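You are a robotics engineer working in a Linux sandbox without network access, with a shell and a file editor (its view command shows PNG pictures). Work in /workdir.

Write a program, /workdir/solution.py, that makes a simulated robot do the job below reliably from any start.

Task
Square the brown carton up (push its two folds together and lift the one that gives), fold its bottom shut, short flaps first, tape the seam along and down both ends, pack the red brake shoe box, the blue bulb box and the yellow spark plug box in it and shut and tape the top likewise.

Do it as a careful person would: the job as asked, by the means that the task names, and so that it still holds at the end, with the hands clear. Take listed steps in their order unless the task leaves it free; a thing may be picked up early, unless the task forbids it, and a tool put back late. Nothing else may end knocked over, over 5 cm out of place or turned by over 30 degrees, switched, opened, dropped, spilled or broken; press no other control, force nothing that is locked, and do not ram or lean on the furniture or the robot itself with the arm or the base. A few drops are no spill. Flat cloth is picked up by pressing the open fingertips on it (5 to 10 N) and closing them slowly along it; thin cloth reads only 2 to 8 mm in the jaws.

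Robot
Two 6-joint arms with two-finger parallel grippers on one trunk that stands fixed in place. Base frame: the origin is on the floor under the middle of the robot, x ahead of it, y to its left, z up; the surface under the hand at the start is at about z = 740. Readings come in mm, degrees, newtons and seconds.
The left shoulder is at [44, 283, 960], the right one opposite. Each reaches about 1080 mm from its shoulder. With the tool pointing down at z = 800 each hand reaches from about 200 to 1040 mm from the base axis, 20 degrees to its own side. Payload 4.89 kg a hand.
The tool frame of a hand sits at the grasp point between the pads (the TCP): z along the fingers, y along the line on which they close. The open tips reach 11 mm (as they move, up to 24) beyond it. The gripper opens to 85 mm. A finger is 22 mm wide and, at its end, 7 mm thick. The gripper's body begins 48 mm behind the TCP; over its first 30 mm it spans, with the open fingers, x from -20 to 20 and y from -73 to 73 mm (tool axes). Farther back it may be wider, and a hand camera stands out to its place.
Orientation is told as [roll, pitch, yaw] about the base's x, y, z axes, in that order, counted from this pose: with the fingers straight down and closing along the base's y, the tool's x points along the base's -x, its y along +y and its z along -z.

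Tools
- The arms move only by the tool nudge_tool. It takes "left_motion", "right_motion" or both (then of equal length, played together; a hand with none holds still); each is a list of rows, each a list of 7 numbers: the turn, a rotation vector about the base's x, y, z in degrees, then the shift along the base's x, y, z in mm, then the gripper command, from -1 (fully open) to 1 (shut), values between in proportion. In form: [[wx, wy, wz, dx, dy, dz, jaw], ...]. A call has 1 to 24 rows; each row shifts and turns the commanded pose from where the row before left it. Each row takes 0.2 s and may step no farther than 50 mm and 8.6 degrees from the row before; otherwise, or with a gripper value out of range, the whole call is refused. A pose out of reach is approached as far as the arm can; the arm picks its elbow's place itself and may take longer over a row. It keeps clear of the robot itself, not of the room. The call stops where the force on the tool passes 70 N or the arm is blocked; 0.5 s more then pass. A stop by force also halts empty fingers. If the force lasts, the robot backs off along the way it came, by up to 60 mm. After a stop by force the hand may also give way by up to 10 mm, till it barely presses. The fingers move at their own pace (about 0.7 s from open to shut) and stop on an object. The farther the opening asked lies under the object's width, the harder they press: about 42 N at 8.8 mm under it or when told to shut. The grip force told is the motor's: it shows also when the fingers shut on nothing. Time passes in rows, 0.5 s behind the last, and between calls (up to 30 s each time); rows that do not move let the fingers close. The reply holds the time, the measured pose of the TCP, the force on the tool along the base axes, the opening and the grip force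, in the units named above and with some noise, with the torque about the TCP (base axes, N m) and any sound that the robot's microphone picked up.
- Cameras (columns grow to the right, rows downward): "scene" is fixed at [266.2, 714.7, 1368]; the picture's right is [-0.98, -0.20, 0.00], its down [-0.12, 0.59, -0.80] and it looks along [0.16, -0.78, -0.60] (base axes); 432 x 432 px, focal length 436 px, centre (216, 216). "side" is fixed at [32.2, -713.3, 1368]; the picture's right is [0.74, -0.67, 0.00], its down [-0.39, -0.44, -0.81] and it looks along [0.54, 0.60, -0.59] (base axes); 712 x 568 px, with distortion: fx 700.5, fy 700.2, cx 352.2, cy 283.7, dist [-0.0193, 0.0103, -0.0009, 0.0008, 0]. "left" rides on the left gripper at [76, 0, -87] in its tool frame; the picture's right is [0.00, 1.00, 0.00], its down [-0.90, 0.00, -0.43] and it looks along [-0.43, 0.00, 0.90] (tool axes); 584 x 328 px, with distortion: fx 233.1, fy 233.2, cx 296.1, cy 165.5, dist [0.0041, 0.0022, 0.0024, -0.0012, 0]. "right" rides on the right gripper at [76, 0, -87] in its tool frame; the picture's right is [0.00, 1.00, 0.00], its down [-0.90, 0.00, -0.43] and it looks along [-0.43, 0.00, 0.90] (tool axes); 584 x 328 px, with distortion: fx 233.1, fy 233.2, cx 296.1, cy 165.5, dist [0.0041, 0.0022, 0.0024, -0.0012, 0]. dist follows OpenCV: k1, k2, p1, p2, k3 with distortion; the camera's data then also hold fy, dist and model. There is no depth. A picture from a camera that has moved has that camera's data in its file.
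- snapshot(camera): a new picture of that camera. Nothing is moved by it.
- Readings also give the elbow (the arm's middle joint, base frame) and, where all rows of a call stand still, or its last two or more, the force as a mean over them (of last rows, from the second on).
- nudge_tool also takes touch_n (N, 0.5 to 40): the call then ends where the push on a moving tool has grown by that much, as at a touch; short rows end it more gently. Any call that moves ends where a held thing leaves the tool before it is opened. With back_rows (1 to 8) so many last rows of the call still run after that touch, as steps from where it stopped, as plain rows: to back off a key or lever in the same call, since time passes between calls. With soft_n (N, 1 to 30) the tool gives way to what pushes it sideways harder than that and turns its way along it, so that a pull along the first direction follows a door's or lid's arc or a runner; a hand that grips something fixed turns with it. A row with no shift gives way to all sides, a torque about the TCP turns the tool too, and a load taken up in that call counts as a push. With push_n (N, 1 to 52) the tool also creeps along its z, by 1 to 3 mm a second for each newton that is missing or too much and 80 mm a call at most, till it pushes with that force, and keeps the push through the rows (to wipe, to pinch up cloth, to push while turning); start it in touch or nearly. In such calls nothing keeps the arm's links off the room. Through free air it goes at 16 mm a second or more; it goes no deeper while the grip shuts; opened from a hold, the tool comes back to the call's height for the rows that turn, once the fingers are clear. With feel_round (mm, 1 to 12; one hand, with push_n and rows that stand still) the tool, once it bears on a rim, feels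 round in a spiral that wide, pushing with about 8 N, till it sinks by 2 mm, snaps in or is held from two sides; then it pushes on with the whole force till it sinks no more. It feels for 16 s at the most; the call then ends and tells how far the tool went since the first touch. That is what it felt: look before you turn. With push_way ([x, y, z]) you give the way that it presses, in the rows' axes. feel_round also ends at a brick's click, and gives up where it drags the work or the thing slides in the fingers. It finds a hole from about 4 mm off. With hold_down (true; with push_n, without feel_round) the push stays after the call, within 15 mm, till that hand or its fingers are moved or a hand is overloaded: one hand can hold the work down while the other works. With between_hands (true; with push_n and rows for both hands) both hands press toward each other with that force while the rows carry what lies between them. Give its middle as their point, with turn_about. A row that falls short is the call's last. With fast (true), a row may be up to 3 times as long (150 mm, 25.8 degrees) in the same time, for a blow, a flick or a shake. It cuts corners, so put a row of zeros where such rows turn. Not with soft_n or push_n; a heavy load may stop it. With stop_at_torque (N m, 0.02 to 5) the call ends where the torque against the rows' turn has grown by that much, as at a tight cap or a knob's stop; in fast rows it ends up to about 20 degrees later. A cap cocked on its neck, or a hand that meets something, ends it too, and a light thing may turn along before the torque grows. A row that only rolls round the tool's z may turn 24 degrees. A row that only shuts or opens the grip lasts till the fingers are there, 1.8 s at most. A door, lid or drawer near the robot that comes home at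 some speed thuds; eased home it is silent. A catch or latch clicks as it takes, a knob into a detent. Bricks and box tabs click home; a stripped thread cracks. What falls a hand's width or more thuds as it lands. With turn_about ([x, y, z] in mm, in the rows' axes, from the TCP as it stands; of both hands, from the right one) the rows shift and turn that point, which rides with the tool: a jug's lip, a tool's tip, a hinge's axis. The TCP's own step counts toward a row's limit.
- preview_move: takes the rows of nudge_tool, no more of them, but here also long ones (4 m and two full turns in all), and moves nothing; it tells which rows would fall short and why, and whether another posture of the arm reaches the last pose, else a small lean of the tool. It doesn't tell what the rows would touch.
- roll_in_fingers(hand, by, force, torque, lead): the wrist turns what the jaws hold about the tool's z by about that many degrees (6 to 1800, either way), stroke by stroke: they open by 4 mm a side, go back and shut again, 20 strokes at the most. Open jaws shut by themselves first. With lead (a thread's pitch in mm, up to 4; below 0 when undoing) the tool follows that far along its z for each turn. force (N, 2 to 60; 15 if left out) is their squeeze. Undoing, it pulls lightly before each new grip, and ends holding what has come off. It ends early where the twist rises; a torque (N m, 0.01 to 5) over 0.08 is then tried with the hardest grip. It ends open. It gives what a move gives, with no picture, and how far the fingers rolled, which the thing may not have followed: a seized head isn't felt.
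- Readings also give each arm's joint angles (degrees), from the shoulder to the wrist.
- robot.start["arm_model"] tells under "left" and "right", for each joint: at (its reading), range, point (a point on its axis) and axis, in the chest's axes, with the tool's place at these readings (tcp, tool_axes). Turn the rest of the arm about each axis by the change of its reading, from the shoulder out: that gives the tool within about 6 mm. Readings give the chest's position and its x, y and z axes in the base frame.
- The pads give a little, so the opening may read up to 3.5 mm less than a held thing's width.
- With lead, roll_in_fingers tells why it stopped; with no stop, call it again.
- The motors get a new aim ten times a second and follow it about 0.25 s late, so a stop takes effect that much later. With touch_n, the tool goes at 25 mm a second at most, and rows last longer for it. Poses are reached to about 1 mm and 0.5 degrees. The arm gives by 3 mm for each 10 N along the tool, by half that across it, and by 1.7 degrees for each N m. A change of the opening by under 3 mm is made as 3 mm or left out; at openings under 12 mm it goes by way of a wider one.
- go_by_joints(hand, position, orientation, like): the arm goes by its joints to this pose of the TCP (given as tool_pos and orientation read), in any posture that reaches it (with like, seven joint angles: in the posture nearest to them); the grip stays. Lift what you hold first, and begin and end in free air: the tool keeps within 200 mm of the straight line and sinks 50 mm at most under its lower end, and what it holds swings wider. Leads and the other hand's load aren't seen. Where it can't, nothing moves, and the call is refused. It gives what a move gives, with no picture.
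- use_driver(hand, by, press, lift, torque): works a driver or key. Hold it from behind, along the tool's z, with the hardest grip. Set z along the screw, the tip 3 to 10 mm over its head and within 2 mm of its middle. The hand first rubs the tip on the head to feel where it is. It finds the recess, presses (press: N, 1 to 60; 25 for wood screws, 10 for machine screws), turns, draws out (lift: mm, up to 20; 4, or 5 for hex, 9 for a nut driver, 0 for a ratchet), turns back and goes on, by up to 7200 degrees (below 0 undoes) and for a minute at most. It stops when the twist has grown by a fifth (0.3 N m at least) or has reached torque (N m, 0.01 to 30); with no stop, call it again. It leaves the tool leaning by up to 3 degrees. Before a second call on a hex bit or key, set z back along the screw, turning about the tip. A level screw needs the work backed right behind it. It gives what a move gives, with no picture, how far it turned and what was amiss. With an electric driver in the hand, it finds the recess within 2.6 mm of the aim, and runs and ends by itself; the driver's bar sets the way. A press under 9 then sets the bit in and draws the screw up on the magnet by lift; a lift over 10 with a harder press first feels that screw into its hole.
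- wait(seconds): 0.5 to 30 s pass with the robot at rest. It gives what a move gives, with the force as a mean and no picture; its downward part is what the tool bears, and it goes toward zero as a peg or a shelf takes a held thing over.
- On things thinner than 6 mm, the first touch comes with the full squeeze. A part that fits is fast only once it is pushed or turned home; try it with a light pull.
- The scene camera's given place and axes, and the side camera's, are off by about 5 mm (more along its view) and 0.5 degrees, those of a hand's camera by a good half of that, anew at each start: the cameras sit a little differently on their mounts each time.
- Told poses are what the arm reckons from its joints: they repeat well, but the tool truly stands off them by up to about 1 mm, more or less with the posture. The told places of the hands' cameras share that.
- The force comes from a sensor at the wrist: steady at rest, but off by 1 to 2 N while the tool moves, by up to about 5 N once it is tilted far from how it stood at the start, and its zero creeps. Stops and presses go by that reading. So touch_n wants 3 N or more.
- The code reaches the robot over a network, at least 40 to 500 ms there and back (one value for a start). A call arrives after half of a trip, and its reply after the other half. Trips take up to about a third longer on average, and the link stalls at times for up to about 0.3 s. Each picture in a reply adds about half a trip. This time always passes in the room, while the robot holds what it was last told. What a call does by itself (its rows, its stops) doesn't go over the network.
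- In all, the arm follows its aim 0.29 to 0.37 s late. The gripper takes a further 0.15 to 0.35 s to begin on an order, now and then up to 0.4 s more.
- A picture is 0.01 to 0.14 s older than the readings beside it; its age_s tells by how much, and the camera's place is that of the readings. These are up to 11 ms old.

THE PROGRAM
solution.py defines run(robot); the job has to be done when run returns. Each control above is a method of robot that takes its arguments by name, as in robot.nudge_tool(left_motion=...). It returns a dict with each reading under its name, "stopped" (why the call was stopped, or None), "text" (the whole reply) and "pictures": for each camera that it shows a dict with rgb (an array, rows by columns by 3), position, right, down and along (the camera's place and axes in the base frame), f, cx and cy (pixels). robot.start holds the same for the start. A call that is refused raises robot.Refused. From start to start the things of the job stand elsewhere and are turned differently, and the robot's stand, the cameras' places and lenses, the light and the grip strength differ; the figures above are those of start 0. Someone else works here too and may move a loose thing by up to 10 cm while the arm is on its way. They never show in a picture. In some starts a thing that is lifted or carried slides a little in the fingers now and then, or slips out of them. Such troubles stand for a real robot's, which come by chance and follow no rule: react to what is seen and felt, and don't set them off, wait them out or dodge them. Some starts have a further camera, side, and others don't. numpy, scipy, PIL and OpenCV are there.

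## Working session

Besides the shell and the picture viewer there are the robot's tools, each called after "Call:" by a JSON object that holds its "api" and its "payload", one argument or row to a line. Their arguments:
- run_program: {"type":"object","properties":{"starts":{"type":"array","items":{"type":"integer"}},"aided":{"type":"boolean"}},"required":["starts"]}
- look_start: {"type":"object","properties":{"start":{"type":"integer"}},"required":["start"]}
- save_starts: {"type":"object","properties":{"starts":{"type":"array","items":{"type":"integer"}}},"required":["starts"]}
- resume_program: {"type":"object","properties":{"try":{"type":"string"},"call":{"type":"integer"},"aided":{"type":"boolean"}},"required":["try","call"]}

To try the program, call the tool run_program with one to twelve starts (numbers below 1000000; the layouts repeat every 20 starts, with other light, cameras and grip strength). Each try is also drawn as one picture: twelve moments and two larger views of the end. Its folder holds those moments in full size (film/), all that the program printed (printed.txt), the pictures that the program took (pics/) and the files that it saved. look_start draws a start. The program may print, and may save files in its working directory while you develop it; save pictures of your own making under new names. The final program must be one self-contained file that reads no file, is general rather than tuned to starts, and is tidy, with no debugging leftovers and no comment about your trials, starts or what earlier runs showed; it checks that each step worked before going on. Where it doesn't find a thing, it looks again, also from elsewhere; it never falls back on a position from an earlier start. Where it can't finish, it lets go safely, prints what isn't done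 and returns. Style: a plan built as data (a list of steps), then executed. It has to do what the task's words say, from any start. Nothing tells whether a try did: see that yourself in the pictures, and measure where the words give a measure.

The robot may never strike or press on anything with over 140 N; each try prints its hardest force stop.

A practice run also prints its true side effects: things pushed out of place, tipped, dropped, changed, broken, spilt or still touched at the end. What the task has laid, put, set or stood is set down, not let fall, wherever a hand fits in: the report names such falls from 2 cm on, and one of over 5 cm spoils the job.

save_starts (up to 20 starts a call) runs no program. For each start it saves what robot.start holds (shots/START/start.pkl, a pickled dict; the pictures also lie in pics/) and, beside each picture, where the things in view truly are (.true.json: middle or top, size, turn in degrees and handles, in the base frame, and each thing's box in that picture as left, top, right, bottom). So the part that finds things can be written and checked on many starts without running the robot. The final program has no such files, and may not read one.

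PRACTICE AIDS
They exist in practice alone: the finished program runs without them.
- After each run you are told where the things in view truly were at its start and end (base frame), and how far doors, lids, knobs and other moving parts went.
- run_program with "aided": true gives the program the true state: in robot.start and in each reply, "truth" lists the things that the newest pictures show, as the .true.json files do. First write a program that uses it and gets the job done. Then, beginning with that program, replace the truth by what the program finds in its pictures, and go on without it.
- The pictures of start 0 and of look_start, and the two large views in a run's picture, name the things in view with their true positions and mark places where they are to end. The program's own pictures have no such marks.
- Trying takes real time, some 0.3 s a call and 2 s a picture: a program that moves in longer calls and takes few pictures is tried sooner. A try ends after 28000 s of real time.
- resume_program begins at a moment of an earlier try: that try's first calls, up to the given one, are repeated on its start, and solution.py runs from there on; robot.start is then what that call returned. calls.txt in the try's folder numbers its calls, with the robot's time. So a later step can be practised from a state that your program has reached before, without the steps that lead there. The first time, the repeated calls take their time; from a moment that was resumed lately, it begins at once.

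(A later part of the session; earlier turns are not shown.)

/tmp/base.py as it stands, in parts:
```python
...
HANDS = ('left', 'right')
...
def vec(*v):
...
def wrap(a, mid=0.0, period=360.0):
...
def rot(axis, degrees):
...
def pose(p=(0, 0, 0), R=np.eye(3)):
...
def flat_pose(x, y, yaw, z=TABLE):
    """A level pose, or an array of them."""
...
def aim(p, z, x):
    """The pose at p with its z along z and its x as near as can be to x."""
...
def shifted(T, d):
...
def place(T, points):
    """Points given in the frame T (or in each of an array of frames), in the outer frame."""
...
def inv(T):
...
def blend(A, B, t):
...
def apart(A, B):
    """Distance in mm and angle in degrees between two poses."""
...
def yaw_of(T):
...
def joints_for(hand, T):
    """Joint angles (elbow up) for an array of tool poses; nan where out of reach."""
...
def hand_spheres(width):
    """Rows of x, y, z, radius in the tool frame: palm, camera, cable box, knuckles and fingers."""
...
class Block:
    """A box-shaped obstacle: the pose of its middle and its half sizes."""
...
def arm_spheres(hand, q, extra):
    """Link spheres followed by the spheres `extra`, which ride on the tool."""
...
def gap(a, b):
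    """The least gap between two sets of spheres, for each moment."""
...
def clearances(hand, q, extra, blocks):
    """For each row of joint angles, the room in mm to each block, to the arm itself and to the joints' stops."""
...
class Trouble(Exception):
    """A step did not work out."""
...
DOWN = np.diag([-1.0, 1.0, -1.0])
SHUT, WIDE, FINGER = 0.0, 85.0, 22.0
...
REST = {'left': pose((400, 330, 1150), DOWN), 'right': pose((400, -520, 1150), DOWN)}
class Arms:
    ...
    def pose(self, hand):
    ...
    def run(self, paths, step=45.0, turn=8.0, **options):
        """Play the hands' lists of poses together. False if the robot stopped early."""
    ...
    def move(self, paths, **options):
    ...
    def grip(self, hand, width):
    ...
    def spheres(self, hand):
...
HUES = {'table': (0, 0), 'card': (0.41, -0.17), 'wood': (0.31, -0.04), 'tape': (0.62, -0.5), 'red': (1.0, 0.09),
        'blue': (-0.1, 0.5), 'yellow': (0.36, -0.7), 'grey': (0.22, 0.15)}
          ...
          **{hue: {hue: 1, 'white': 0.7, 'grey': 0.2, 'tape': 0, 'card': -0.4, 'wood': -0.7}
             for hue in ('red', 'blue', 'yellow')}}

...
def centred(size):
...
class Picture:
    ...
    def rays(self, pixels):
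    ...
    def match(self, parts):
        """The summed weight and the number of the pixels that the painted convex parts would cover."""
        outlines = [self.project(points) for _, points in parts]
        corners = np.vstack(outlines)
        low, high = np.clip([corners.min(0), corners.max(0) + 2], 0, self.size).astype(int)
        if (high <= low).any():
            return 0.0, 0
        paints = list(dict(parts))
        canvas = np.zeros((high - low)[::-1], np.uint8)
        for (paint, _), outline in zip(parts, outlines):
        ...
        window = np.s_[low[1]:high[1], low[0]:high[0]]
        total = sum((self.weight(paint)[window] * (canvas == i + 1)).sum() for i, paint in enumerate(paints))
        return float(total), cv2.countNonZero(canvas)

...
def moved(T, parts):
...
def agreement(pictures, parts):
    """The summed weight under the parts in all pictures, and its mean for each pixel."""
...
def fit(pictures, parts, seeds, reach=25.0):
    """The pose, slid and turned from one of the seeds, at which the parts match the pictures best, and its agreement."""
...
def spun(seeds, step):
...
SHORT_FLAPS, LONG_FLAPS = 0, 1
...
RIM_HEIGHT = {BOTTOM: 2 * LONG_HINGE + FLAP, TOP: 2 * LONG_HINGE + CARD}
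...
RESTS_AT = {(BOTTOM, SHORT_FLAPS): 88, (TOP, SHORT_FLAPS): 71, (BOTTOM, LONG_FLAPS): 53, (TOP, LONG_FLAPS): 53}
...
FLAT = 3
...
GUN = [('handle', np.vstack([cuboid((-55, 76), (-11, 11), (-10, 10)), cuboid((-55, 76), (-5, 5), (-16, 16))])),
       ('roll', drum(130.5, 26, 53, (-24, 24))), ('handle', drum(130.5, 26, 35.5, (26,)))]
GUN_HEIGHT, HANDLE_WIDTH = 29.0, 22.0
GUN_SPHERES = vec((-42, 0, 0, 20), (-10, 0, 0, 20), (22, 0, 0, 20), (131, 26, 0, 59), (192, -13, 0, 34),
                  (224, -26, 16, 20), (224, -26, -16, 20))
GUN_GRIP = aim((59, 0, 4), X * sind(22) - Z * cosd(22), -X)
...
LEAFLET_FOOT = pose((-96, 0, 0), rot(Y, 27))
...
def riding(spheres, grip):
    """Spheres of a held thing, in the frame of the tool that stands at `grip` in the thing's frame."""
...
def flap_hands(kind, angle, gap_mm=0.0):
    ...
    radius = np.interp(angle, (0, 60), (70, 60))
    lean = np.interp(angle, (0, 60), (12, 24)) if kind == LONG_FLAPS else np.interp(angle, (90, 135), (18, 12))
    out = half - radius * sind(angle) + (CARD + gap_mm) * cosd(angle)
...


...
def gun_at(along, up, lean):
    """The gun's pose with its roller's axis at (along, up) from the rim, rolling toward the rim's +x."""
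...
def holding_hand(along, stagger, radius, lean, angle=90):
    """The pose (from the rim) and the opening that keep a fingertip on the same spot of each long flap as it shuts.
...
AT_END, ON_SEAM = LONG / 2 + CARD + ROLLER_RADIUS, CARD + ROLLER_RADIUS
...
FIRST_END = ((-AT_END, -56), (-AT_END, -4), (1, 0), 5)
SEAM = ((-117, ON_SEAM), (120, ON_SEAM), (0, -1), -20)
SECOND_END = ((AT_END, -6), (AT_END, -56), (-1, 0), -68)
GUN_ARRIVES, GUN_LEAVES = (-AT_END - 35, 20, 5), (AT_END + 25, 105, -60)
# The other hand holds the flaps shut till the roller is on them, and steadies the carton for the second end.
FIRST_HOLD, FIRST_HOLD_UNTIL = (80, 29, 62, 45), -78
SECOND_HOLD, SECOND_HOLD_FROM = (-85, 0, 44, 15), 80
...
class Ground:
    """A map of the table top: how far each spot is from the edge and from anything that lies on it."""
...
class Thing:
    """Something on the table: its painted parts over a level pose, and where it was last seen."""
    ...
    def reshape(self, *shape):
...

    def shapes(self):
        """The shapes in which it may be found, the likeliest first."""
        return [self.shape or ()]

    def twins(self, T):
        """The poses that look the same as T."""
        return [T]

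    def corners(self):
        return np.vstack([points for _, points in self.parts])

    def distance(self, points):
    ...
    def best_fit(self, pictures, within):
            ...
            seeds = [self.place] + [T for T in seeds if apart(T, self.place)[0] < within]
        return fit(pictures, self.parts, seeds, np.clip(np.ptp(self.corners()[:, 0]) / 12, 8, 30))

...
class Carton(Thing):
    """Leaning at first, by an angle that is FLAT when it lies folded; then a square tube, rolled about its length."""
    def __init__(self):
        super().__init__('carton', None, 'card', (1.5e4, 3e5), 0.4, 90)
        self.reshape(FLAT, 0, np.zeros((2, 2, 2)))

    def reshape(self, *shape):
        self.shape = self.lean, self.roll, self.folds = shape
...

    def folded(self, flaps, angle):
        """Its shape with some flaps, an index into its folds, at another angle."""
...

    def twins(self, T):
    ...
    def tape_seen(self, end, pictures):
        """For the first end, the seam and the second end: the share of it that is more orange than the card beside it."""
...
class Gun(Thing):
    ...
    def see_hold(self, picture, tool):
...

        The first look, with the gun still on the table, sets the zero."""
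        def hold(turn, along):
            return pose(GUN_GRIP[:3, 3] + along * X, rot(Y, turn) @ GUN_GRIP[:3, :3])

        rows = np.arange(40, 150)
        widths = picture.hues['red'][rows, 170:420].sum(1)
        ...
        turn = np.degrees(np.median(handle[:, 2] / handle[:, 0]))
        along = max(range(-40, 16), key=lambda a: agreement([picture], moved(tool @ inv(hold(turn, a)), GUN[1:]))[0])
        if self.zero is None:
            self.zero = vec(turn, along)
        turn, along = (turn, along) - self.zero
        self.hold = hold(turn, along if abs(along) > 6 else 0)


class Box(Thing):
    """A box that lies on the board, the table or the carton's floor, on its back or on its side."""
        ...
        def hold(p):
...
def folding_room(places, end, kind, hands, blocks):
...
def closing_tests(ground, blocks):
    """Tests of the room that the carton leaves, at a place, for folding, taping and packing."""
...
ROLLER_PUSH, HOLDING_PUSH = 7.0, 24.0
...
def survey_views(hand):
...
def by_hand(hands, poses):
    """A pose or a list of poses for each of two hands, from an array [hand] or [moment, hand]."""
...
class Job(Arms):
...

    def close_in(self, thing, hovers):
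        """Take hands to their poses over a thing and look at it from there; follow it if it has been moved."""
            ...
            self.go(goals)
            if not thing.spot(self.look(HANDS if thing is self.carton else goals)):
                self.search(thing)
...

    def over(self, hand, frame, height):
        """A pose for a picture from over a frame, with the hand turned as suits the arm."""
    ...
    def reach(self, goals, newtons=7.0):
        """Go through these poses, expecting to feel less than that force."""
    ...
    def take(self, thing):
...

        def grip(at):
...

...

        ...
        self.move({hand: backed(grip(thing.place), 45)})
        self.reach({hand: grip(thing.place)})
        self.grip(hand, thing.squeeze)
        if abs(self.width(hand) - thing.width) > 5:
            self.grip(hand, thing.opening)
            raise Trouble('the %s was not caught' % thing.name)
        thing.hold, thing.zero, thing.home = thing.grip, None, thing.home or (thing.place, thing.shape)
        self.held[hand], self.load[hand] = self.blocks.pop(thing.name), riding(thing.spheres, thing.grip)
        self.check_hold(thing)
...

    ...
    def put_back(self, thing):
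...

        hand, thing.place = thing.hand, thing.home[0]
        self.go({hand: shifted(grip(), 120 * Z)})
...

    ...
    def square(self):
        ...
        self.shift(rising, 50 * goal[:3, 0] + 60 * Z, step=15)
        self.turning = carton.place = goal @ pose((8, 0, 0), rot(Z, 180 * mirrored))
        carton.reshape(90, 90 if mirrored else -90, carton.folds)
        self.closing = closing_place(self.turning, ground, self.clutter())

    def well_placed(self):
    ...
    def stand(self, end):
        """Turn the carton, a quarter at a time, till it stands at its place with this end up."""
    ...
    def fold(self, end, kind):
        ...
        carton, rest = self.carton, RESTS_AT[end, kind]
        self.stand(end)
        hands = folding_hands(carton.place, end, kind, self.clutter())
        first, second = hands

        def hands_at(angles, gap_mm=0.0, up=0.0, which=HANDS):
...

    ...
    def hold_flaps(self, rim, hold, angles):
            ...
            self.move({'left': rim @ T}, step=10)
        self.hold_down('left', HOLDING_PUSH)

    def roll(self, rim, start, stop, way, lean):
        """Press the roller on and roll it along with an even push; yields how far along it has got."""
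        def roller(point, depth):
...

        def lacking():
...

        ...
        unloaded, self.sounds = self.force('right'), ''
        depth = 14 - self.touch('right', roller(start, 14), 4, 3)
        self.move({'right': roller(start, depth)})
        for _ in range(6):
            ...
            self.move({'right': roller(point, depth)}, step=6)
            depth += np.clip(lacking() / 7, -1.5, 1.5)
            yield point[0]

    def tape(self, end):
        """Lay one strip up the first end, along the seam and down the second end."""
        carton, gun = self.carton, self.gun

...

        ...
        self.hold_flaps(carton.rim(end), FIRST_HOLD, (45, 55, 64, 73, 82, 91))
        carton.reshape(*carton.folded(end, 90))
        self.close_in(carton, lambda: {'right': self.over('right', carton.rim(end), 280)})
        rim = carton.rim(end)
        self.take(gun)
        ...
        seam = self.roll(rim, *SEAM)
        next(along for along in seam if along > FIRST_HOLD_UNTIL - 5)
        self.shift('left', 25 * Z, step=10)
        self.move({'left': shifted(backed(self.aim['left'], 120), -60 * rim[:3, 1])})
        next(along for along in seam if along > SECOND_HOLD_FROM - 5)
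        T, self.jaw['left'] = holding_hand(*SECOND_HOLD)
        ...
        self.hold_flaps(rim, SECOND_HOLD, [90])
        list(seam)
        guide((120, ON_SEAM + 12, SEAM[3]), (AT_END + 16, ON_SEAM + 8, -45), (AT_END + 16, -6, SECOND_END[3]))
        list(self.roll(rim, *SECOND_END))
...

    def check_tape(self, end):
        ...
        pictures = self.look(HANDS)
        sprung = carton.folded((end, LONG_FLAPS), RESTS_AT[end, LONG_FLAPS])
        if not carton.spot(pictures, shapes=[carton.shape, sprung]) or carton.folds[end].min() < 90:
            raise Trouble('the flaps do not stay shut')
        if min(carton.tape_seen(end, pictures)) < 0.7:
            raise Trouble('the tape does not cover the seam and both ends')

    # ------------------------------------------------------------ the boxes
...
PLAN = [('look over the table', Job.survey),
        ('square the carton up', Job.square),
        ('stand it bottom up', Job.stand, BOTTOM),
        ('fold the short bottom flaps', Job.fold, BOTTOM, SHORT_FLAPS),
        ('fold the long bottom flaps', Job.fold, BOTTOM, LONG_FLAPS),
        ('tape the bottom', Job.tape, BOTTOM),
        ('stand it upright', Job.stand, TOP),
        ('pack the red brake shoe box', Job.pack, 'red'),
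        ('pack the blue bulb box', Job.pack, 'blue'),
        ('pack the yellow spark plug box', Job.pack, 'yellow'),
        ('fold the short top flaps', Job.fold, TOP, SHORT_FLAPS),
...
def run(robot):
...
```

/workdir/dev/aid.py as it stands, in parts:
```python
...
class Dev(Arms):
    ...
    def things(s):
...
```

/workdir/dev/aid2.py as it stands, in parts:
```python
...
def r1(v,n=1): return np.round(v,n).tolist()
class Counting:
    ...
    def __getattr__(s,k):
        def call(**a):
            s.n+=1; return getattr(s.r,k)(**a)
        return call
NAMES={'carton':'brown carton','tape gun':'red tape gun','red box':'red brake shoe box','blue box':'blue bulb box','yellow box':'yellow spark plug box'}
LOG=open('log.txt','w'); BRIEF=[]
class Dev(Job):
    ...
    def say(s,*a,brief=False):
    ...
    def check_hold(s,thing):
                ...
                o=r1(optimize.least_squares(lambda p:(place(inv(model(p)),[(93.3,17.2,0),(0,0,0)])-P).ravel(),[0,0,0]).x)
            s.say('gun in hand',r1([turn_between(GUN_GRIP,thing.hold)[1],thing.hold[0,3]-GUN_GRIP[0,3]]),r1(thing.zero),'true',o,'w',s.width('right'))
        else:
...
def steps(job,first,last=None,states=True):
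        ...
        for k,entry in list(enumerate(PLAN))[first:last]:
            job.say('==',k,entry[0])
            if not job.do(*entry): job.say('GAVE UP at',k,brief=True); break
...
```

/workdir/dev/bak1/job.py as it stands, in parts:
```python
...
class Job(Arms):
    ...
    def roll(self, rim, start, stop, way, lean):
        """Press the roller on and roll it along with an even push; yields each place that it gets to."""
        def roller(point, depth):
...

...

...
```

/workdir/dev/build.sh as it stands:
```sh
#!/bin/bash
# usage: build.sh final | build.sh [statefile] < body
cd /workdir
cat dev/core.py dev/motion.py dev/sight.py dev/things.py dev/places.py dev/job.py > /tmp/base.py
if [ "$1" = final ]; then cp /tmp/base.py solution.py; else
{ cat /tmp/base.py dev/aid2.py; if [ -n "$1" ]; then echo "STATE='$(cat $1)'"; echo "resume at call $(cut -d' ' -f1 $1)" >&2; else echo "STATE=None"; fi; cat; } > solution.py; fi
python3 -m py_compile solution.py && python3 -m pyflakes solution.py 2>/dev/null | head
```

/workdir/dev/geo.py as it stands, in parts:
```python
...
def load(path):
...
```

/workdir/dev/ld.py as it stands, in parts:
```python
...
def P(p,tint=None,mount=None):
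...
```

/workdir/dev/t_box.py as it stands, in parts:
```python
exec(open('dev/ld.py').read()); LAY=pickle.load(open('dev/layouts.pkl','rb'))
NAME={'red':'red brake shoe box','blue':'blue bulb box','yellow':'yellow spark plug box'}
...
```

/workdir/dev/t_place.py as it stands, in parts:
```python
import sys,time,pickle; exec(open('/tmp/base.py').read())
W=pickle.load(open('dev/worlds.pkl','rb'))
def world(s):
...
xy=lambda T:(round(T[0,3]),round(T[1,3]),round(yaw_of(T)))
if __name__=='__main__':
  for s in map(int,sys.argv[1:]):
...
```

```bash
cd /workdir
cat > /tmp/t.py <<'E'
exec(open('dev/ld.py').read())
import re
for f in sorted(glob.glob('runs/04[3-6]_start*/c*r.json')):
    d=json.load(open(f))
    if d['read']['right_finger_force']<10 or abs(d['read']['right_grip_width']-22)>3: continue
    p=P(f[:-5]); r=d['read']; tool=pose(r['right_tool_pos'],Rotation.from_euler('xyz',r['right_orientation'],degrees=True).as_matrix()@DOWN)
    t=p.T.get('red tape gun'); Q=place(inv(tool),[t['centre'],t['handles'][0]])
    model=lambda p:pose(GUN_GRIP[:3,3]+(p[1],0,p[2]),rot(Y,p[0])@GUN_GRIP[:3,:3])
    o=optimize.least_squares(lambda p:(place(inv(model(p)),[(93.3,17.2,0),(0,0,0)])-Q).ravel(),[0,0,0]).x
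    cx=p.K[0,2]; b=np.median(p.blueness[:,int(cx)-12:int(cx)+13],1)
    fall=ndimage.gaussian_filter1d(b,1.5,order=1)
    row=170+np.argmax(b[170:]<-0.15)
    eye,ray=p.rays([(cx,row)]); G=model((o[0],0,0))@inv(tool); e=place(G,eye); v=G[:3,:3]@ray[0]; hit=e+v*(16-e[2])/v[2]
    print(f[5:-5],row,np.round(b[row-8:row+9:4],2),'along %.1f'%(76-hit[0]),'true',np.round(o,1))
E
python3 /tmp/t.py
```

```text
043_start14/c115r 276 [ 0.08  0.07 -0.17 -0.34 -0.33] along 5.8 true [-0.2 -1.7  1.1]
043_start14/c117r 276 [ 0.09  0.08 -0.17 -0.41 -0.41] along 4.7 true [-1.7 -2.6  1.1]
043_start14/c121r 304 [-0.07 -0.05 -0.16 -0.16 -0.07] along -55.3 true [-1.6 -2.5  0.8]
043_start14/c182r 277 [ 0.07  0.07 -0.22 -0.52 -0.51] along -1.1 true [-4.  -4.1  0.6]
045_start14/c369r 276 [ 0.08  0.07 -0.25 -0.27 -0.26] along 5.5 true [ 0.  -1.7  1.4]
045_start14/c371r 275 [ 0.07  0.07 -0.17 -0.48 -0.44] along 3.2 true [-3.3 -2.5  1.2]
045_start14/c375r 275 [-0.   -0.   -0.28 -0.54 -0.51] along 9.4 true [-3.6 -3.7  1.2]
045_start14/c434r 277 [ 0.07  0.07 -0.3  -0.54 -0.5 ] along -2.7 true [-6.6 -5.3  0.6]
046_start20/c122r 266 [ 0.06  0.06 -0.19 -0.42 -0.35] along 7.9 true [-0.2 -0.7 -0.2]
046_start20/c124r 267 [ 0.04  0.05 -0.25 -0.59 -0.53] along 2.2 true [-5.9 -3.3 -1. ]
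046_start20/c128r 267 [-0.03 -0.04 -0.18 -0.44 -0.41] along 4.9 true [-6.3 -3.6 -0.4]
046_start22/c198r 266 [ 0.08  0.07 -0.26 -0.37 -0.31] along 0.2 true [-0.1 -1.9  0.8]
046_start22/c200r 266 [ 0.08  0.07 -0.19 -0.35 -0.4 ] along -0.5 true [-1.  -2.4  0.6]
046_start22/c206r 266 [ 0.08  0.08 -0.18 -0.37 -0.42] along 0.8 true [-0.6 -2.2  1.1]
046_start24/c119r 266 [ 0.05  0.03 -0.26 -0.36 -0.42] along 6.1 true [-0.  -2.6  0.4]
046_start24/c121r 266 [ 0.06  0.05 -0.3  -0.39 -0.46] along 6.4 true [-0.2 -2.5  0.7]
046_start24/c125r 266 [ 0.01 -0.02 -0.24 -0.33 -0.31] along 6.4 true [ 0.2 -2.3  0.1]
046_start24/c181r 267 [ 0.05  0.05 -0.32 -0.5  -0.54] along 4.1 true [-0.9 -3.3 -0. ]
046_start24/c361r 264 [ 0.04  0.04 -0.25 -0.36 -0.39] along 9.2 true [-0.  -1.3  1. ]
046_start24/c363r 264 [ 0.06  0.05 -0.2  -0.35 -0.41] along 9.8 true [-0.1 -1.6  1.5]
046_start24/c367r 265 [-0.   -0.01 -0.25 -0.25 -0.21] along 8.3 true [ 0.2 -1.2  0.7]
046_start24/c424r 265 [ 0.06  0.05 -0.45 -0.5  -0.5 ] along 7.3 true [-2.2 -3.1  1. ]
```

```bash
cd /workdir; cat > /tmp/t.py <<'E'
exec(open('dev/t_place.py').read().split("if __name__")[0])
w,g,blocks=world(2)
def detail(C,end,l1=5,l2=-68,arr=20):
    def on(run, i): return (*run[i], run[3])
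    first, second = holding_hand(*FIRST_HOLD)[0], holding_hand(*SECOND_HOLD)[0]
    moments = [(shifted(first, 70 * Z), (GUN_ARRIVES[0],arr,l1)), (first, (*FIRST_END[0],l1)), (first, (-AT_END - 9, 28, l1)),
               (first, on(SEAM, 0)), (shifted(first, 25 * Z), (FIRST_HOLD_UNTIL, ON_SEAM, SEAM[3])),
               (shifted(second, 50 * Z), (80,16,-20)), (second, (*SECOND_END[1],l2)), (second, GUN_LEAVES)]
    rim=C@pose(RIM_HEIGHT[end]*Z); wg=np.vstack([hand_spheres(HANDLE_WIDTH), riding(GUN_SPHERES, GUN_GRIP)])
    ql=joints_for('left',rim@np.array([m[0] for m in moments])); qr=joints_for('right',rim@np.array([gun_at(*m[1]) for m in moments])@GUN_GRIP)
    R={**{'L'+k:v for k,v in clearances('left',ql,hand_spheres(85),blocks).items()},**{'R'+k:v for k,v in clearances('right',qr,wg,blocks).items()},'arms':gap(arm_spheres('left',ql,hand_spheres(85)),arm_spheres('right',qr,wg))}
    return [(k,int(np.argmin(v)),round(v.min())) for k,v in R.items() if v.min()<22], np.int32(qr[0]).tolist(),np.int32(qr[6]).tolist()
for C in [(557,-108,-154),(554,-107,-151),(560,-108,-150),(565,-108,-157),(570,-108,-160),(570,-90,-160),(565,-130,-155),(565,-85,-155)]:
    T=flat_pose(*C); print(C,[round(t(T[None])[0]) for t in closing_tests(g,blocks)],[[round(folding_room(T[None],e,0,h,blocks)[0]) for h in (HANDS,HANDS[::-1])] for e in (0,1)])
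    for kw in ({},dict(l1=0,l2=-56,arr=-10)):
        print('     ',detail(T,0,**kw),detail(T,1,**kw)[0])
E
python3 /tmp/t.py 2>&1 | grep -v Warn
```

```text
  return [(k,int(np.argmin(v)),round(v.min())) for k,v in R.items() if v.min()<22], np.int32(qr[0]).tolist(),np.int32(qr[6]).tolist()
(557, -108, -154) [8, 10, 15, 33, 62] [[58, -69], [60, -95]]
      ([('Ritself', 6, 13), ('Rjoints', 0, 10)], [5, 59, 15, 30, 31, 46], [-41, -7, 143, 57, 47, -62]) [('Ritself', 6, 15)]
      ([], [4, 50, 36, 44, 30, 43], [-35, -10, 137, 54, 43, -45]) []
(554, -107, -151) [-5, -999, 13, 33, 59] [[79, -68], [55, -99]]
      ([('Rplate', 0, -999), ('Rmast', 0, -999), ('Rhead', 0, -999), ('Rtable', 0, -999), ('Rground', 0, -999), ('Rleaflet', 0, -999), ('Rshelf', 0, -999), ('Ritself', 0, -999), ('Rjoints', 0, -999)], [6, -2147483648, -2147483648, -2147483648, 32, 44], [-41, -4, 141, 57, 50, -62]) [('Ritself', 6, 13)]
      ([], [5, 52, 31, 40, 31, 40], [-34, -7, 135, 54, 46, -46]) []
(560, -108, -150) [-1, -999, 21, 33, 60] [[79, -72], [56, -102]]
      ([('Rplate', 0, -999), ('Rmast', 0, -999), ('Rhead', 0, -999), ('Rtable', 0, -999), ('Rground', 0, -999), ('Rleaflet', 0, -999), ('Rshelf', 0, -999), ('Ritself', 0, -999), ('Rjoints', 0, -999)], [6, -2147483648, -2147483648, -2147483648, 33, 43], [-40, -2, 139, 57, 49, -62]) [('Ritself', 6, 21)]
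      ([], [5, 55, 26, 36, 32, 39], [-34, -5, 133, 54, 46, -46]) []
(565, -108, -157) [15, 18, 12, -67, 67] [[-999, -67], [66, -99]]
      ([('Ritself', 6, 18)], [4, 57, 20, 35, 29, 49], [-41, -10, 145, 57, 44, -61]) [('Ritself', 6, 12)]
      ([], [3, 49, 39, 48, 29, 46], [-34, -13, 139, 55, 40, -43]) []
(570, -108, -160) [22, 15, 8, -75, 71] [[-999, -75], [71, -103]]
      ([('Ritself', 6, 15)], [2, 54, 26, 41, 28, 52], [-40, -13, 148, 56, 40, -60]) [('Ritself', 6, 8)]
      ([], [2, 47, 42, 53, 27, 49], [-33, -16, 141, 55, 36, -41]) []
(570, -90, -160) [7, 25, 18, -999, 62] [[-999, -999], [57, -95]]
      ([], [4, 54, 25, 43, 27, 54], [-36, -14, 148, 57, 36, -58]) [('Ritself', 6, 18)]
      ([], [3, 48, 42, 55, 27, 52], [-29, -16, 142, 57, 33, -38]) []
(565, -130, -155) [21, -2, 10, -71, 77] [[-999, -71], [79, -95]]
      ([('Ritself', 6, 8), ('Rjoints', 0, -2)], [3, 60, 13, 28, 31, 45], [-44, -6, 142, 56, 49, -62]) [('Ritself', 6, 10)]
      ([], [2, 50, 35, 43, 31, 42], [-37, -9, 136, 54, 45, -45]) []
(565, -85, -155) [-11, -51, 27, 33, 56] [[61, -999], [44, -96]]
      ([('Rjoints', 0, -51)], [6, 63, 7, 29, 29, 50], [-36, -8, 144, 58, 41, -60]) []
      ([], [5, 52, 34, 47, 28, 47], [-29, -11, 138, 56, 38, -42]) []
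```

```bash
cd /workdir; python3 - <<'E'
def sub(f,*pairs):
    s=open(f).read()
    for a,b in pairs:
        assert s.count(a)==1,(f,a,s.count(a)); s=s.replace(a,b)
    open(f,'w').write(s)
sub('dev/things.py',
("    lean = np.interp(angle, (0, 60), (12, 24)) if kind == LONG_FLAPS else np.interp(angle, (90, 135), (18, 12))",
 "    lean = np.interp(angle, (0, 60, 90, 135), (12, 24, 24, 24) if kind == LONG_FLAPS else (6, 16, 18, 12))"),
("(-1, 0), -68)","(-1, 0), -60)"),
("GUN_ARRIVES, GUN_LEAVES = (-AT_END - 35, 20, 5), (AT_END + 25, 105, -60)","GUN_ARRIVES, GUN_LEAVES = (-AT_END - 32, -8, 5), (AT_END + 25, 105, -60)"),
('''    def corners(self):''','''    def looks(self):
        return self.parts

    def corners(self):'''),
("        return fit(pictures, self.parts, seeds,","        return fit(pictures, self.looks(), seeds,"),
('''        self.reshape(FLAT, 0, np.zeros((2, 2, 2)))
''','''        self.reshape(FLAT, 0, np.zeros((2, 2, 2)))
        self.maybe = []
'''),
('''    def folded(self, flaps, angle):''','''    def shapes(self):
        return [self.shape] + [s for s in self.maybe if not all(map(np.array_equal, s, self.shape))]

    def folded(self, flaps, angle):'''),
('''    def twins(self, T):
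        return spun([T], 180)
''','''    def twins(self, T):
        return spun([T], 180)

    def looks(self):
        """Its colour has to end where the box does."""
        return [('not ' + self.hue, place(self.body, centred(self.size + 24)))] + self.parts
'''),
('''        def hold(turn, along):
            return pose(GUN_GRIP[:3, 3] + along * X, rot(Y, turn) @ GUN_GRIP[:3, :3])

''',''),
('''        along = max(range(-40, 16), key=lambda a: agreement([picture], moved(tool @ inv(hold(turn, a)), GUN[1:]))[0])
        if self.zero is None:
            self.zero = vec(turn, along)
        turn, along = (turn, along) - self.zero
        self.hold = hold(turn, along if abs(along) > 6 else 0)
''','''        middle = int(picture.K[0, 2])
        roll_shows = np.percentile(picture.blueness[200:, middle - 14:middle + 15], 20, axis=1) < -0.15
        along = -np.argmax(roll_shows) * picture.K[0, 0] ** -1 * 330
        if self.zero is None:
            self.zero = vec(turn, along), self.hold
        (turn, along), first = (turn, along) - self.zero[0], self.zero[1]
        self.hold = pose(first[:3, 3] + (along * (4 < abs(along) < 25) - 0.4 * abs(turn)) * X, rot(Y, turn) @ first[:3, :3])
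'''))
sub('dev/things.py',("along = -np.argmax(roll_shows) * picture.K[0, 0] ** -1 * 330","along = -330 * np.argmax(roll_shows) / picture.K[0, 0]"))
sub('dev/sight.py',
('''             for hue in ('red', 'blue', 'yellow')}}''','''             for hue in ('red', 'blue', 'yellow')},
          **{'not ' + hue: {**dict.fromkeys([*HUES, 'white'], 0), hue: -1} for hue in ('red', 'blue', 'yellow')}}'''),
("        return float(total), cv2.countNonZero(canvas)","        return float(total), np.count_nonzero(canvas > paints[0].startswith('not '))"))
sub('dev/job.py',
('''    def close_in(self, thing, hovers):''','''    def close_in(self, thing, hovers, shapes=None):'''),
("self.look(HANDS if thing is self.carton else goals)):","self.look(HANDS if thing is self.carton else goals), shapes=shapes):"),
('''        self.reach({hand: grip(thing.place)})
        self.grip(hand, thing.squeeze)
''','''        if self.touch(hand, grip(thing.place), 9, 5) > 6:
            raise Trouble('something was in the way')
        self.grip(hand, thing.squeeze)
'''),
('''        thing.hold, thing.zero, thing.home = thing.grip, None, thing.home or (thing.place, thing.shape)
''','''        thing.hold, thing.zero = inv(thing.place @ thing.body) @ self.aim[hand], None
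        thing.home = thing.place if thing.home is None else thing.home
'''),
("hand, thing.place = thing.hand, thing.home[0]","hand, thing.place = thing.hand, thing.home"),
('''        carton.place = goal
        shapes = [(90, wrap(carton.roll + q), carton.folds) for q in (quarter, 0)[:1 + bool(quarter)]]
        carton.reshape(*shapes[0])
''','''        clamped = min(abs(self.force(h) @ goal[:3, 0]) for h in HANDS) > 10
        shapes = [(90, wrap(carton.roll + q), carton.folds) for q in ([quarter] if clamped else [quarter, 0])]
        carton.place = goal
        carton.reshape(*shapes[0])
'''),
('''        self.hold_down('left', HOLDING_PUSH)
''','''        self.hold_down('left', HOLDING_PUSH)
        if apart(self.aim['left'], rim @ T)[0] > 12:
            raise Trouble('the flaps are not under the fingers')
'''),
('''        depth = 14 - self.touch('right', roller(start, 14), 4, 3)
''','''        depth = 24 - self.touch('right', roller(start, 24), 4, 3)
        if depth > 22:
            raise Trouble('the roller did not meet the carton')
'''),
('''            depth += np.clip(lacking() / 7, -1.5, 1.5)
            yield point[0]
''','''            depth += np.clip(lacking() / 7, -1.5, 1.5)
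            if np.linalg.norm(point - start) > 45 + 45 * self.sounds.count('rip'):
                raise Trouble('no tape is heard coming off the roll')
            yield point + depth * vec(*way)
'''),
("yields how far along it has got.","yields each place that it gets to."),
('''        self.stand(end)
        self.jaw['left'] = WIDE
''','''        self.stand(end)
        sprung, shut = carton.maybe = carton.folded((end, LONG_FLAPS), RESTS_AT[end, LONG_FLAPS]), carton.folded(end, 90)
        self.jaw['left'] = WIDE
'''),
('''        carton.reshape(*carton.folded(end, 90))
        self.close_in(carton, lambda: {'right': self.over('right', carton.rim(end), 280)})
''','''        self.close_in(carton, lambda: {'right': self.over('right', carton.rim(end), 280)}, [shut])
        carton.reshape(*sprung)
'''),
('''        next(along for along in seam if along > FIRST_HOLD_UNTIL - 5)
''','''        next(along for along, _ in seam if along > FIRST_HOLD_UNTIL - 5)
        carton.reshape(*shut)
'''),
("next(along for along in seam if along > SECOND","next(along for along, _ in seam if along > SECOND"),
('''        list(seam)
''','''        rim = shifted(rim, (list(seam)[-1][1] - ON_SEAM) * Z)
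'''),
('''        sprung = carton.folded((end, LONG_FLAPS), RESTS_AT[end, LONG_FLAPS])
        if not carton.spot(pictures, shapes=[carton.shape, sprung]) or carton.folds[end].min() < 90:
            raise Trouble('the flaps do not stay shut')
        if min(carton.tape_seen(end, pictures)) < 0.7:
            raise Trouble('the tape does not cover the seam and both ends')
''','''        if not carton.spot(pictures, shapes=[carton.shape]) or min(carton.tape_seen(end, pictures)) < 0.7:
            raise Trouble('the tape does not cover the seam and both ends')
        carton.maybe = []
'''))
sub('dev/aid2.py',
("r1(thing.zero),'true'","r1(thing.zero[0]),'true'"),
('''            s.n+=1; return getattr(s.r,k)(**a)
''','''            s.n+=1; t0=time.perf_counter(); r=getattr(s.r,k)(**a); WALL[k]=WALL.get(k,0)+time.perf_counter()-t0; return r
'''),
("LOG=open(","WALL={}; T0=time.perf_counter(); LOG=open("),
("job.say('==',k,entry[0])","job.say('==',k,entry[0],'wall %.0f'%(time.perf_counter()-T0),{k:round(v) for k,v in WALL.items()})"))
E
cat > dev/dry.py <<'E'
# kinematic dry run of the whole plan on the recorded layouts (no physics, no pictures)
import sys,time,pickle,warnings,traceback; warnings.simplefilter('ignore'); exec(open('/tmp/base.py').read())
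W=pickle.load(open('dev/worlds.pkl','rb')); LAY=pickle.load(open('dev/layouts.pkl','rb'))
NAME={'red':'red brake shoe box','blue':'blue bulb box','yellow':'yellow spark plug box'}
xy=lambda T:(round(T[0,3]),round(T[1,3]),round(float(yaw_of(T))))
class R:
    class Refused(Exception): pass
    start={h+k:v for h in HANDS for k,v in (('_tool_pos',REST[h][:3,3]),('_orientation',[0,0,0]),('_finger_force',0),('_grip_width',85))}
class Dry(Job):
    def __init__(s,n,seed=0,moves=()):
        super().__init__(R); s.n=n; s.low={}; s.rows=0; s.rng=np.random.default_rng(seed); s.moves=dict(moves); s.target=None; s.carries=0
    def survey(s):
        w=W[s.n]; g=Ground.__new__(Ground); g.__dict__.update(w['ground']); g.table=Block(*g.table)
        s.blocks.update({'ground':g,'leaflet':Block(w['L']@LEAFLET_FOOT@pose((10,0,149)),(10,210,149)),'shelf':Block(pose((g.back-45,0,1470)),(210,1000,100))})
        s.carton.place=w['C']; s.gun.place=flat_pose(*xy(w['G']))
        for k,b in s.boxes.items(): u=LAY[s.n][NAME[k]]; b.place=flat_pose(*u['centre'][:2],u['yaw'])
        for t in (s.carton,s.gun,*s.boxes.values()): s.blocks[t.name]=t
        for h in HANDS: s.aim[h]=survey_views(h)[-1]
    def pose(s,h): return s.aim[h] if hasattr(s,'aim') else REST[h]
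    def width(s,h): return getattr(s,'w',{}).get(h,85) if not hasattr(s,'jaw') else max(s.jaw[h],s.target.width if s.target is not None and s.target.hand==h and s.jaw[h]<s.target.width else 0)
    def force(s,h): return vec(20,20,0)*0+s.f
    f=np.zeros(3)
    def wait(s,*a): pass
    def look(s,h): return []
    def squeeze(s,hands,goals,axis): s.move(by_hand(hands,goals)); return [20,20]
    def hold_down(s,*a): pass
    def check_hold(s,t): pass
    def take(s,t): s.target=t; super().take(t)
    def carry(s,*a):
        s.carries+=1; s.f=vec(20,20,0)*np.sign(a[0][:3,0]); super().carry(*a); s.f=np.zeros(3); s.carton.place=s.carton.place@flat_pose(*s.rng.normal(0,(2,2,1)),z=0)
    def hold_flaps(s,rim,hold,angles):
        super().hold_flaps(rim,hold,angles)
        if len(angles)>1: s.carton.place=s.carton.place@flat_pose(1,-3,3,z=0)
    def close_in(s,thing,*a):
        key=(s.step,thing.name)
        if key in s.moves: thing.jump=s.moves.pop(key)
        super().close_in(thing,*a)
    def touch(s,hand,goal,n=4,step=4):
        left={4:24,3.5:12}.get(n,0); d=apart(s.aim[hand],goal)[0]; s.move({hand:blend(s.aim[hand],goal,max(0,1-left/max(d,1e-6)))}); return left
    def roll(s,*a):
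        for p in super().roll(*a): s.sounds+='rip'*2; yield p
    def run(s,paths,step=45,turn=8,**o):
        s.sounds+='rip'
        paths={h:[p] if np.ndim(p)==2 else list(p) for h,p in paths.items()}; P={h:[] for h in HANDS}
        for goals in zip(*paths.values()):
            goals={**s.aim,**dict(zip(paths,goals))}; n=int(max(np.max(np.divide(apart(s.aim[h],goals[h]),(25,6))) for h in HANDS))+1
            s.rows+=int(max(np.max(np.divide(apart(s.aim[h],goals[h]),(step,turn)))-1e-6 for h in HANDS))+1
            for h in HANDS: P[h]+=[blend(s.aim[h],goals[h],(i+1)/n) for i in range(n)]
            s.aim=goals
        bodies=[]
        for h in HANDS:
            q=joints_for(h,np.array(P[h])); bodies.append(arm_spheres(h,q,s.spheres(h)))
            if h not in paths: continue
            B={k:v for k,v in s.blocks.items() if k in('leaflet','shelf') or (k=='ground' or k=='tape gun') and not(s.target is not None and s.target.hand==h) or s.travelling}
            for k,v in clearances(h,q,s.spheres(h),B).items(): s.lowest(h[0]+'.'+k+'*'*s.travelling,v.min())
            if np.isnan(q).any(): s.read['stopped']='reach'; return False
        s.lowest('arms',gap(*bodies).min()); return True
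    travelling=False
    def travel(s,*a):
        s.travelling=True
        try: super().travel(*a)
        finally: s.travelling=False
    def lowest(s,k,v): s.low[k]=min(s.low.get(k,1e9),v)
def spot(t,pictures,within=140,shapes=None):
    if shapes: t.reshape(*shapes[0])
    if getattr(t,'jump',None) is not None: t.place=shifted(t.place,t.jump[:2]@np.eye(3)[:2])@pose(R=rot(Z,t.jump[2])); t.jump=None
    return True
Thing.spot=Box.spot=spot; Carton.tape_seen=lambda *a:[1]
def dry(n,seed=0,moves=(),limit=6):
    j=Dry(n,seed,moves); t0=time.time(); o=[]
    for k,(name,step,*a) in enumerate(PLAN):
        j.step=k; j.low={}; j.target=None
        try: (j.survey if k==0 else lambda:step(j,*a))()
        except Trouble as e: o.append('%d: FAIL %s @%s'%(k,e,[f.name for f in traceback.extract_tb(sys.exc_info()[2])][2:5])); break
        finally:
            low={a:round(v) for a,v in j.low.items() if v<limit}
            if low: o.append('%d:%s'%(k,str(low).replace("'",'').replace(' ','')))
    print(n,xy(j.turning) if j.turning is not None else '',xy(j.closing) if j.closing is not None else '','c%d r%d %.0fs'%(j.carries,j.rows,time.time()-t0),' '.join(o),flush=True)
if __name__=='__main__':
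    for n in map(int,sys.argv[1:]): dry(n)
E
dev/build.sh final; export OMP_NUM_THREADS=1 OPENBLAS_NUM_THREADS=1; (python3 dev/dry.py $(seq 0 9) > /tmp/a.txt 2>&1 &  python3 dev/dry.py $(seq 10 19) >/tmp/b.txt 2>&1; wait); cat /tmp/a.txt /tmp/b.txt
```

```text
0 (412, -153, -63) (451, -178, -132) c6 r1772 23s 5:{r.joints:0} 12:{r.joints:0}
1 (401, -203, -60) (415, -168, -122) c4 r1779 20s 1:{r.joints:-24} 2:{l.itself*:0,l.mast:3,l.itself:1,r.joints:-79} 5:{r.joints:3} 6:{l.itself*:-1,l.mast:4,l.itself:0,r.joints:-73} 12:{r.joints:3}
2 (585, -250, -80) (581, -120, -157) c2 r464 44s 5: FAIL a pose is out of reach of the right hand @['tape', 'travel', 'travel']
3 (447, -223, -60) (415, -168, -122) c1 r381 11s 1:{l.ground:-2} 5: FAIL the right hand cannot get there @['tape', 'take', 'take']
4 (476, -283, -93) (432, -194, -126) c5 r1749 20s 1:{l.ground*:3,l.ground:-10}
5 (503, -257, -60) (562, -82, -157) c5 r1785 19s 1:{l.ground*:5,l.ground:3}
6 (544, -247, -80) (425, -166, -125) c4 r1723 19s 5:{r.joints:5} 12:{r.joints:5}
7 (522, -161, -60) (440, -115, -126) c4 r1670 23s 
8 (524, -281, -60) (446, -196, -129) c4 r1802 23s 1:{l.ground:1} 2:{r.ground*:1,r.joints:-75} 6:{r.ground*:1,r.joints:-74}
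9 (433, -337, -93) (452, -196, -129) c6 r1789 25s 1:{r.ground:-3,r.leaflet:-4} 6:{r.ground*:4,r.tapegun*:4,r.ground:6}
10 (546, -336, -73) (452, -196, -129) c6 r1760 18s 1:{l.ground:-5}
11 (451, -251, -90) (415, -168, -122) c2 r421 13s 1:{l.ground:-9,r.ground:4,r.tapegun:1} 5: FAIL the right hand cannot get there @['tape', 'take', 'take']
12 (578, -232, -83) (435, -151, -126) c4 r1687 22s 1:{r.tapegun:5}
13 (512, -161, -93) (411, -156, -122) c6 r1782 20s 
14 (454, -239, -63) (454, -181, -132) c4 r1786 20s 1:{r.ground:-2,r.tapegun:-4} 2:{r.joints:-78} 6:{r.joints:-71}
15 (486, -282, -70) (427, -240, -129) c6 r1771 24s 1:{r.ground:-3,r.tapegun:-2}
16 (416, -103, -57) (407, -158, -122) c1 r398 14s 1:{r.leaflet:-2} 5: FAIL the right hand cannot get there @['tape', 'take', 'take']
17 (510, -282, -70) (388, -129, -118) c2 r415 15s 1:{l.ground:-2} 5: FAIL the right hand cannot get there @['tape', 'take', 'take']
18 (547, -268, -83) (455, -190, -132) c5 r1741 19s 1:{l.ground:-4}
19 (405, -248, -80) (441, -173, -126) c6 r1784 22s 1:{l.ground:-4} 6:{l.ground:3}
```

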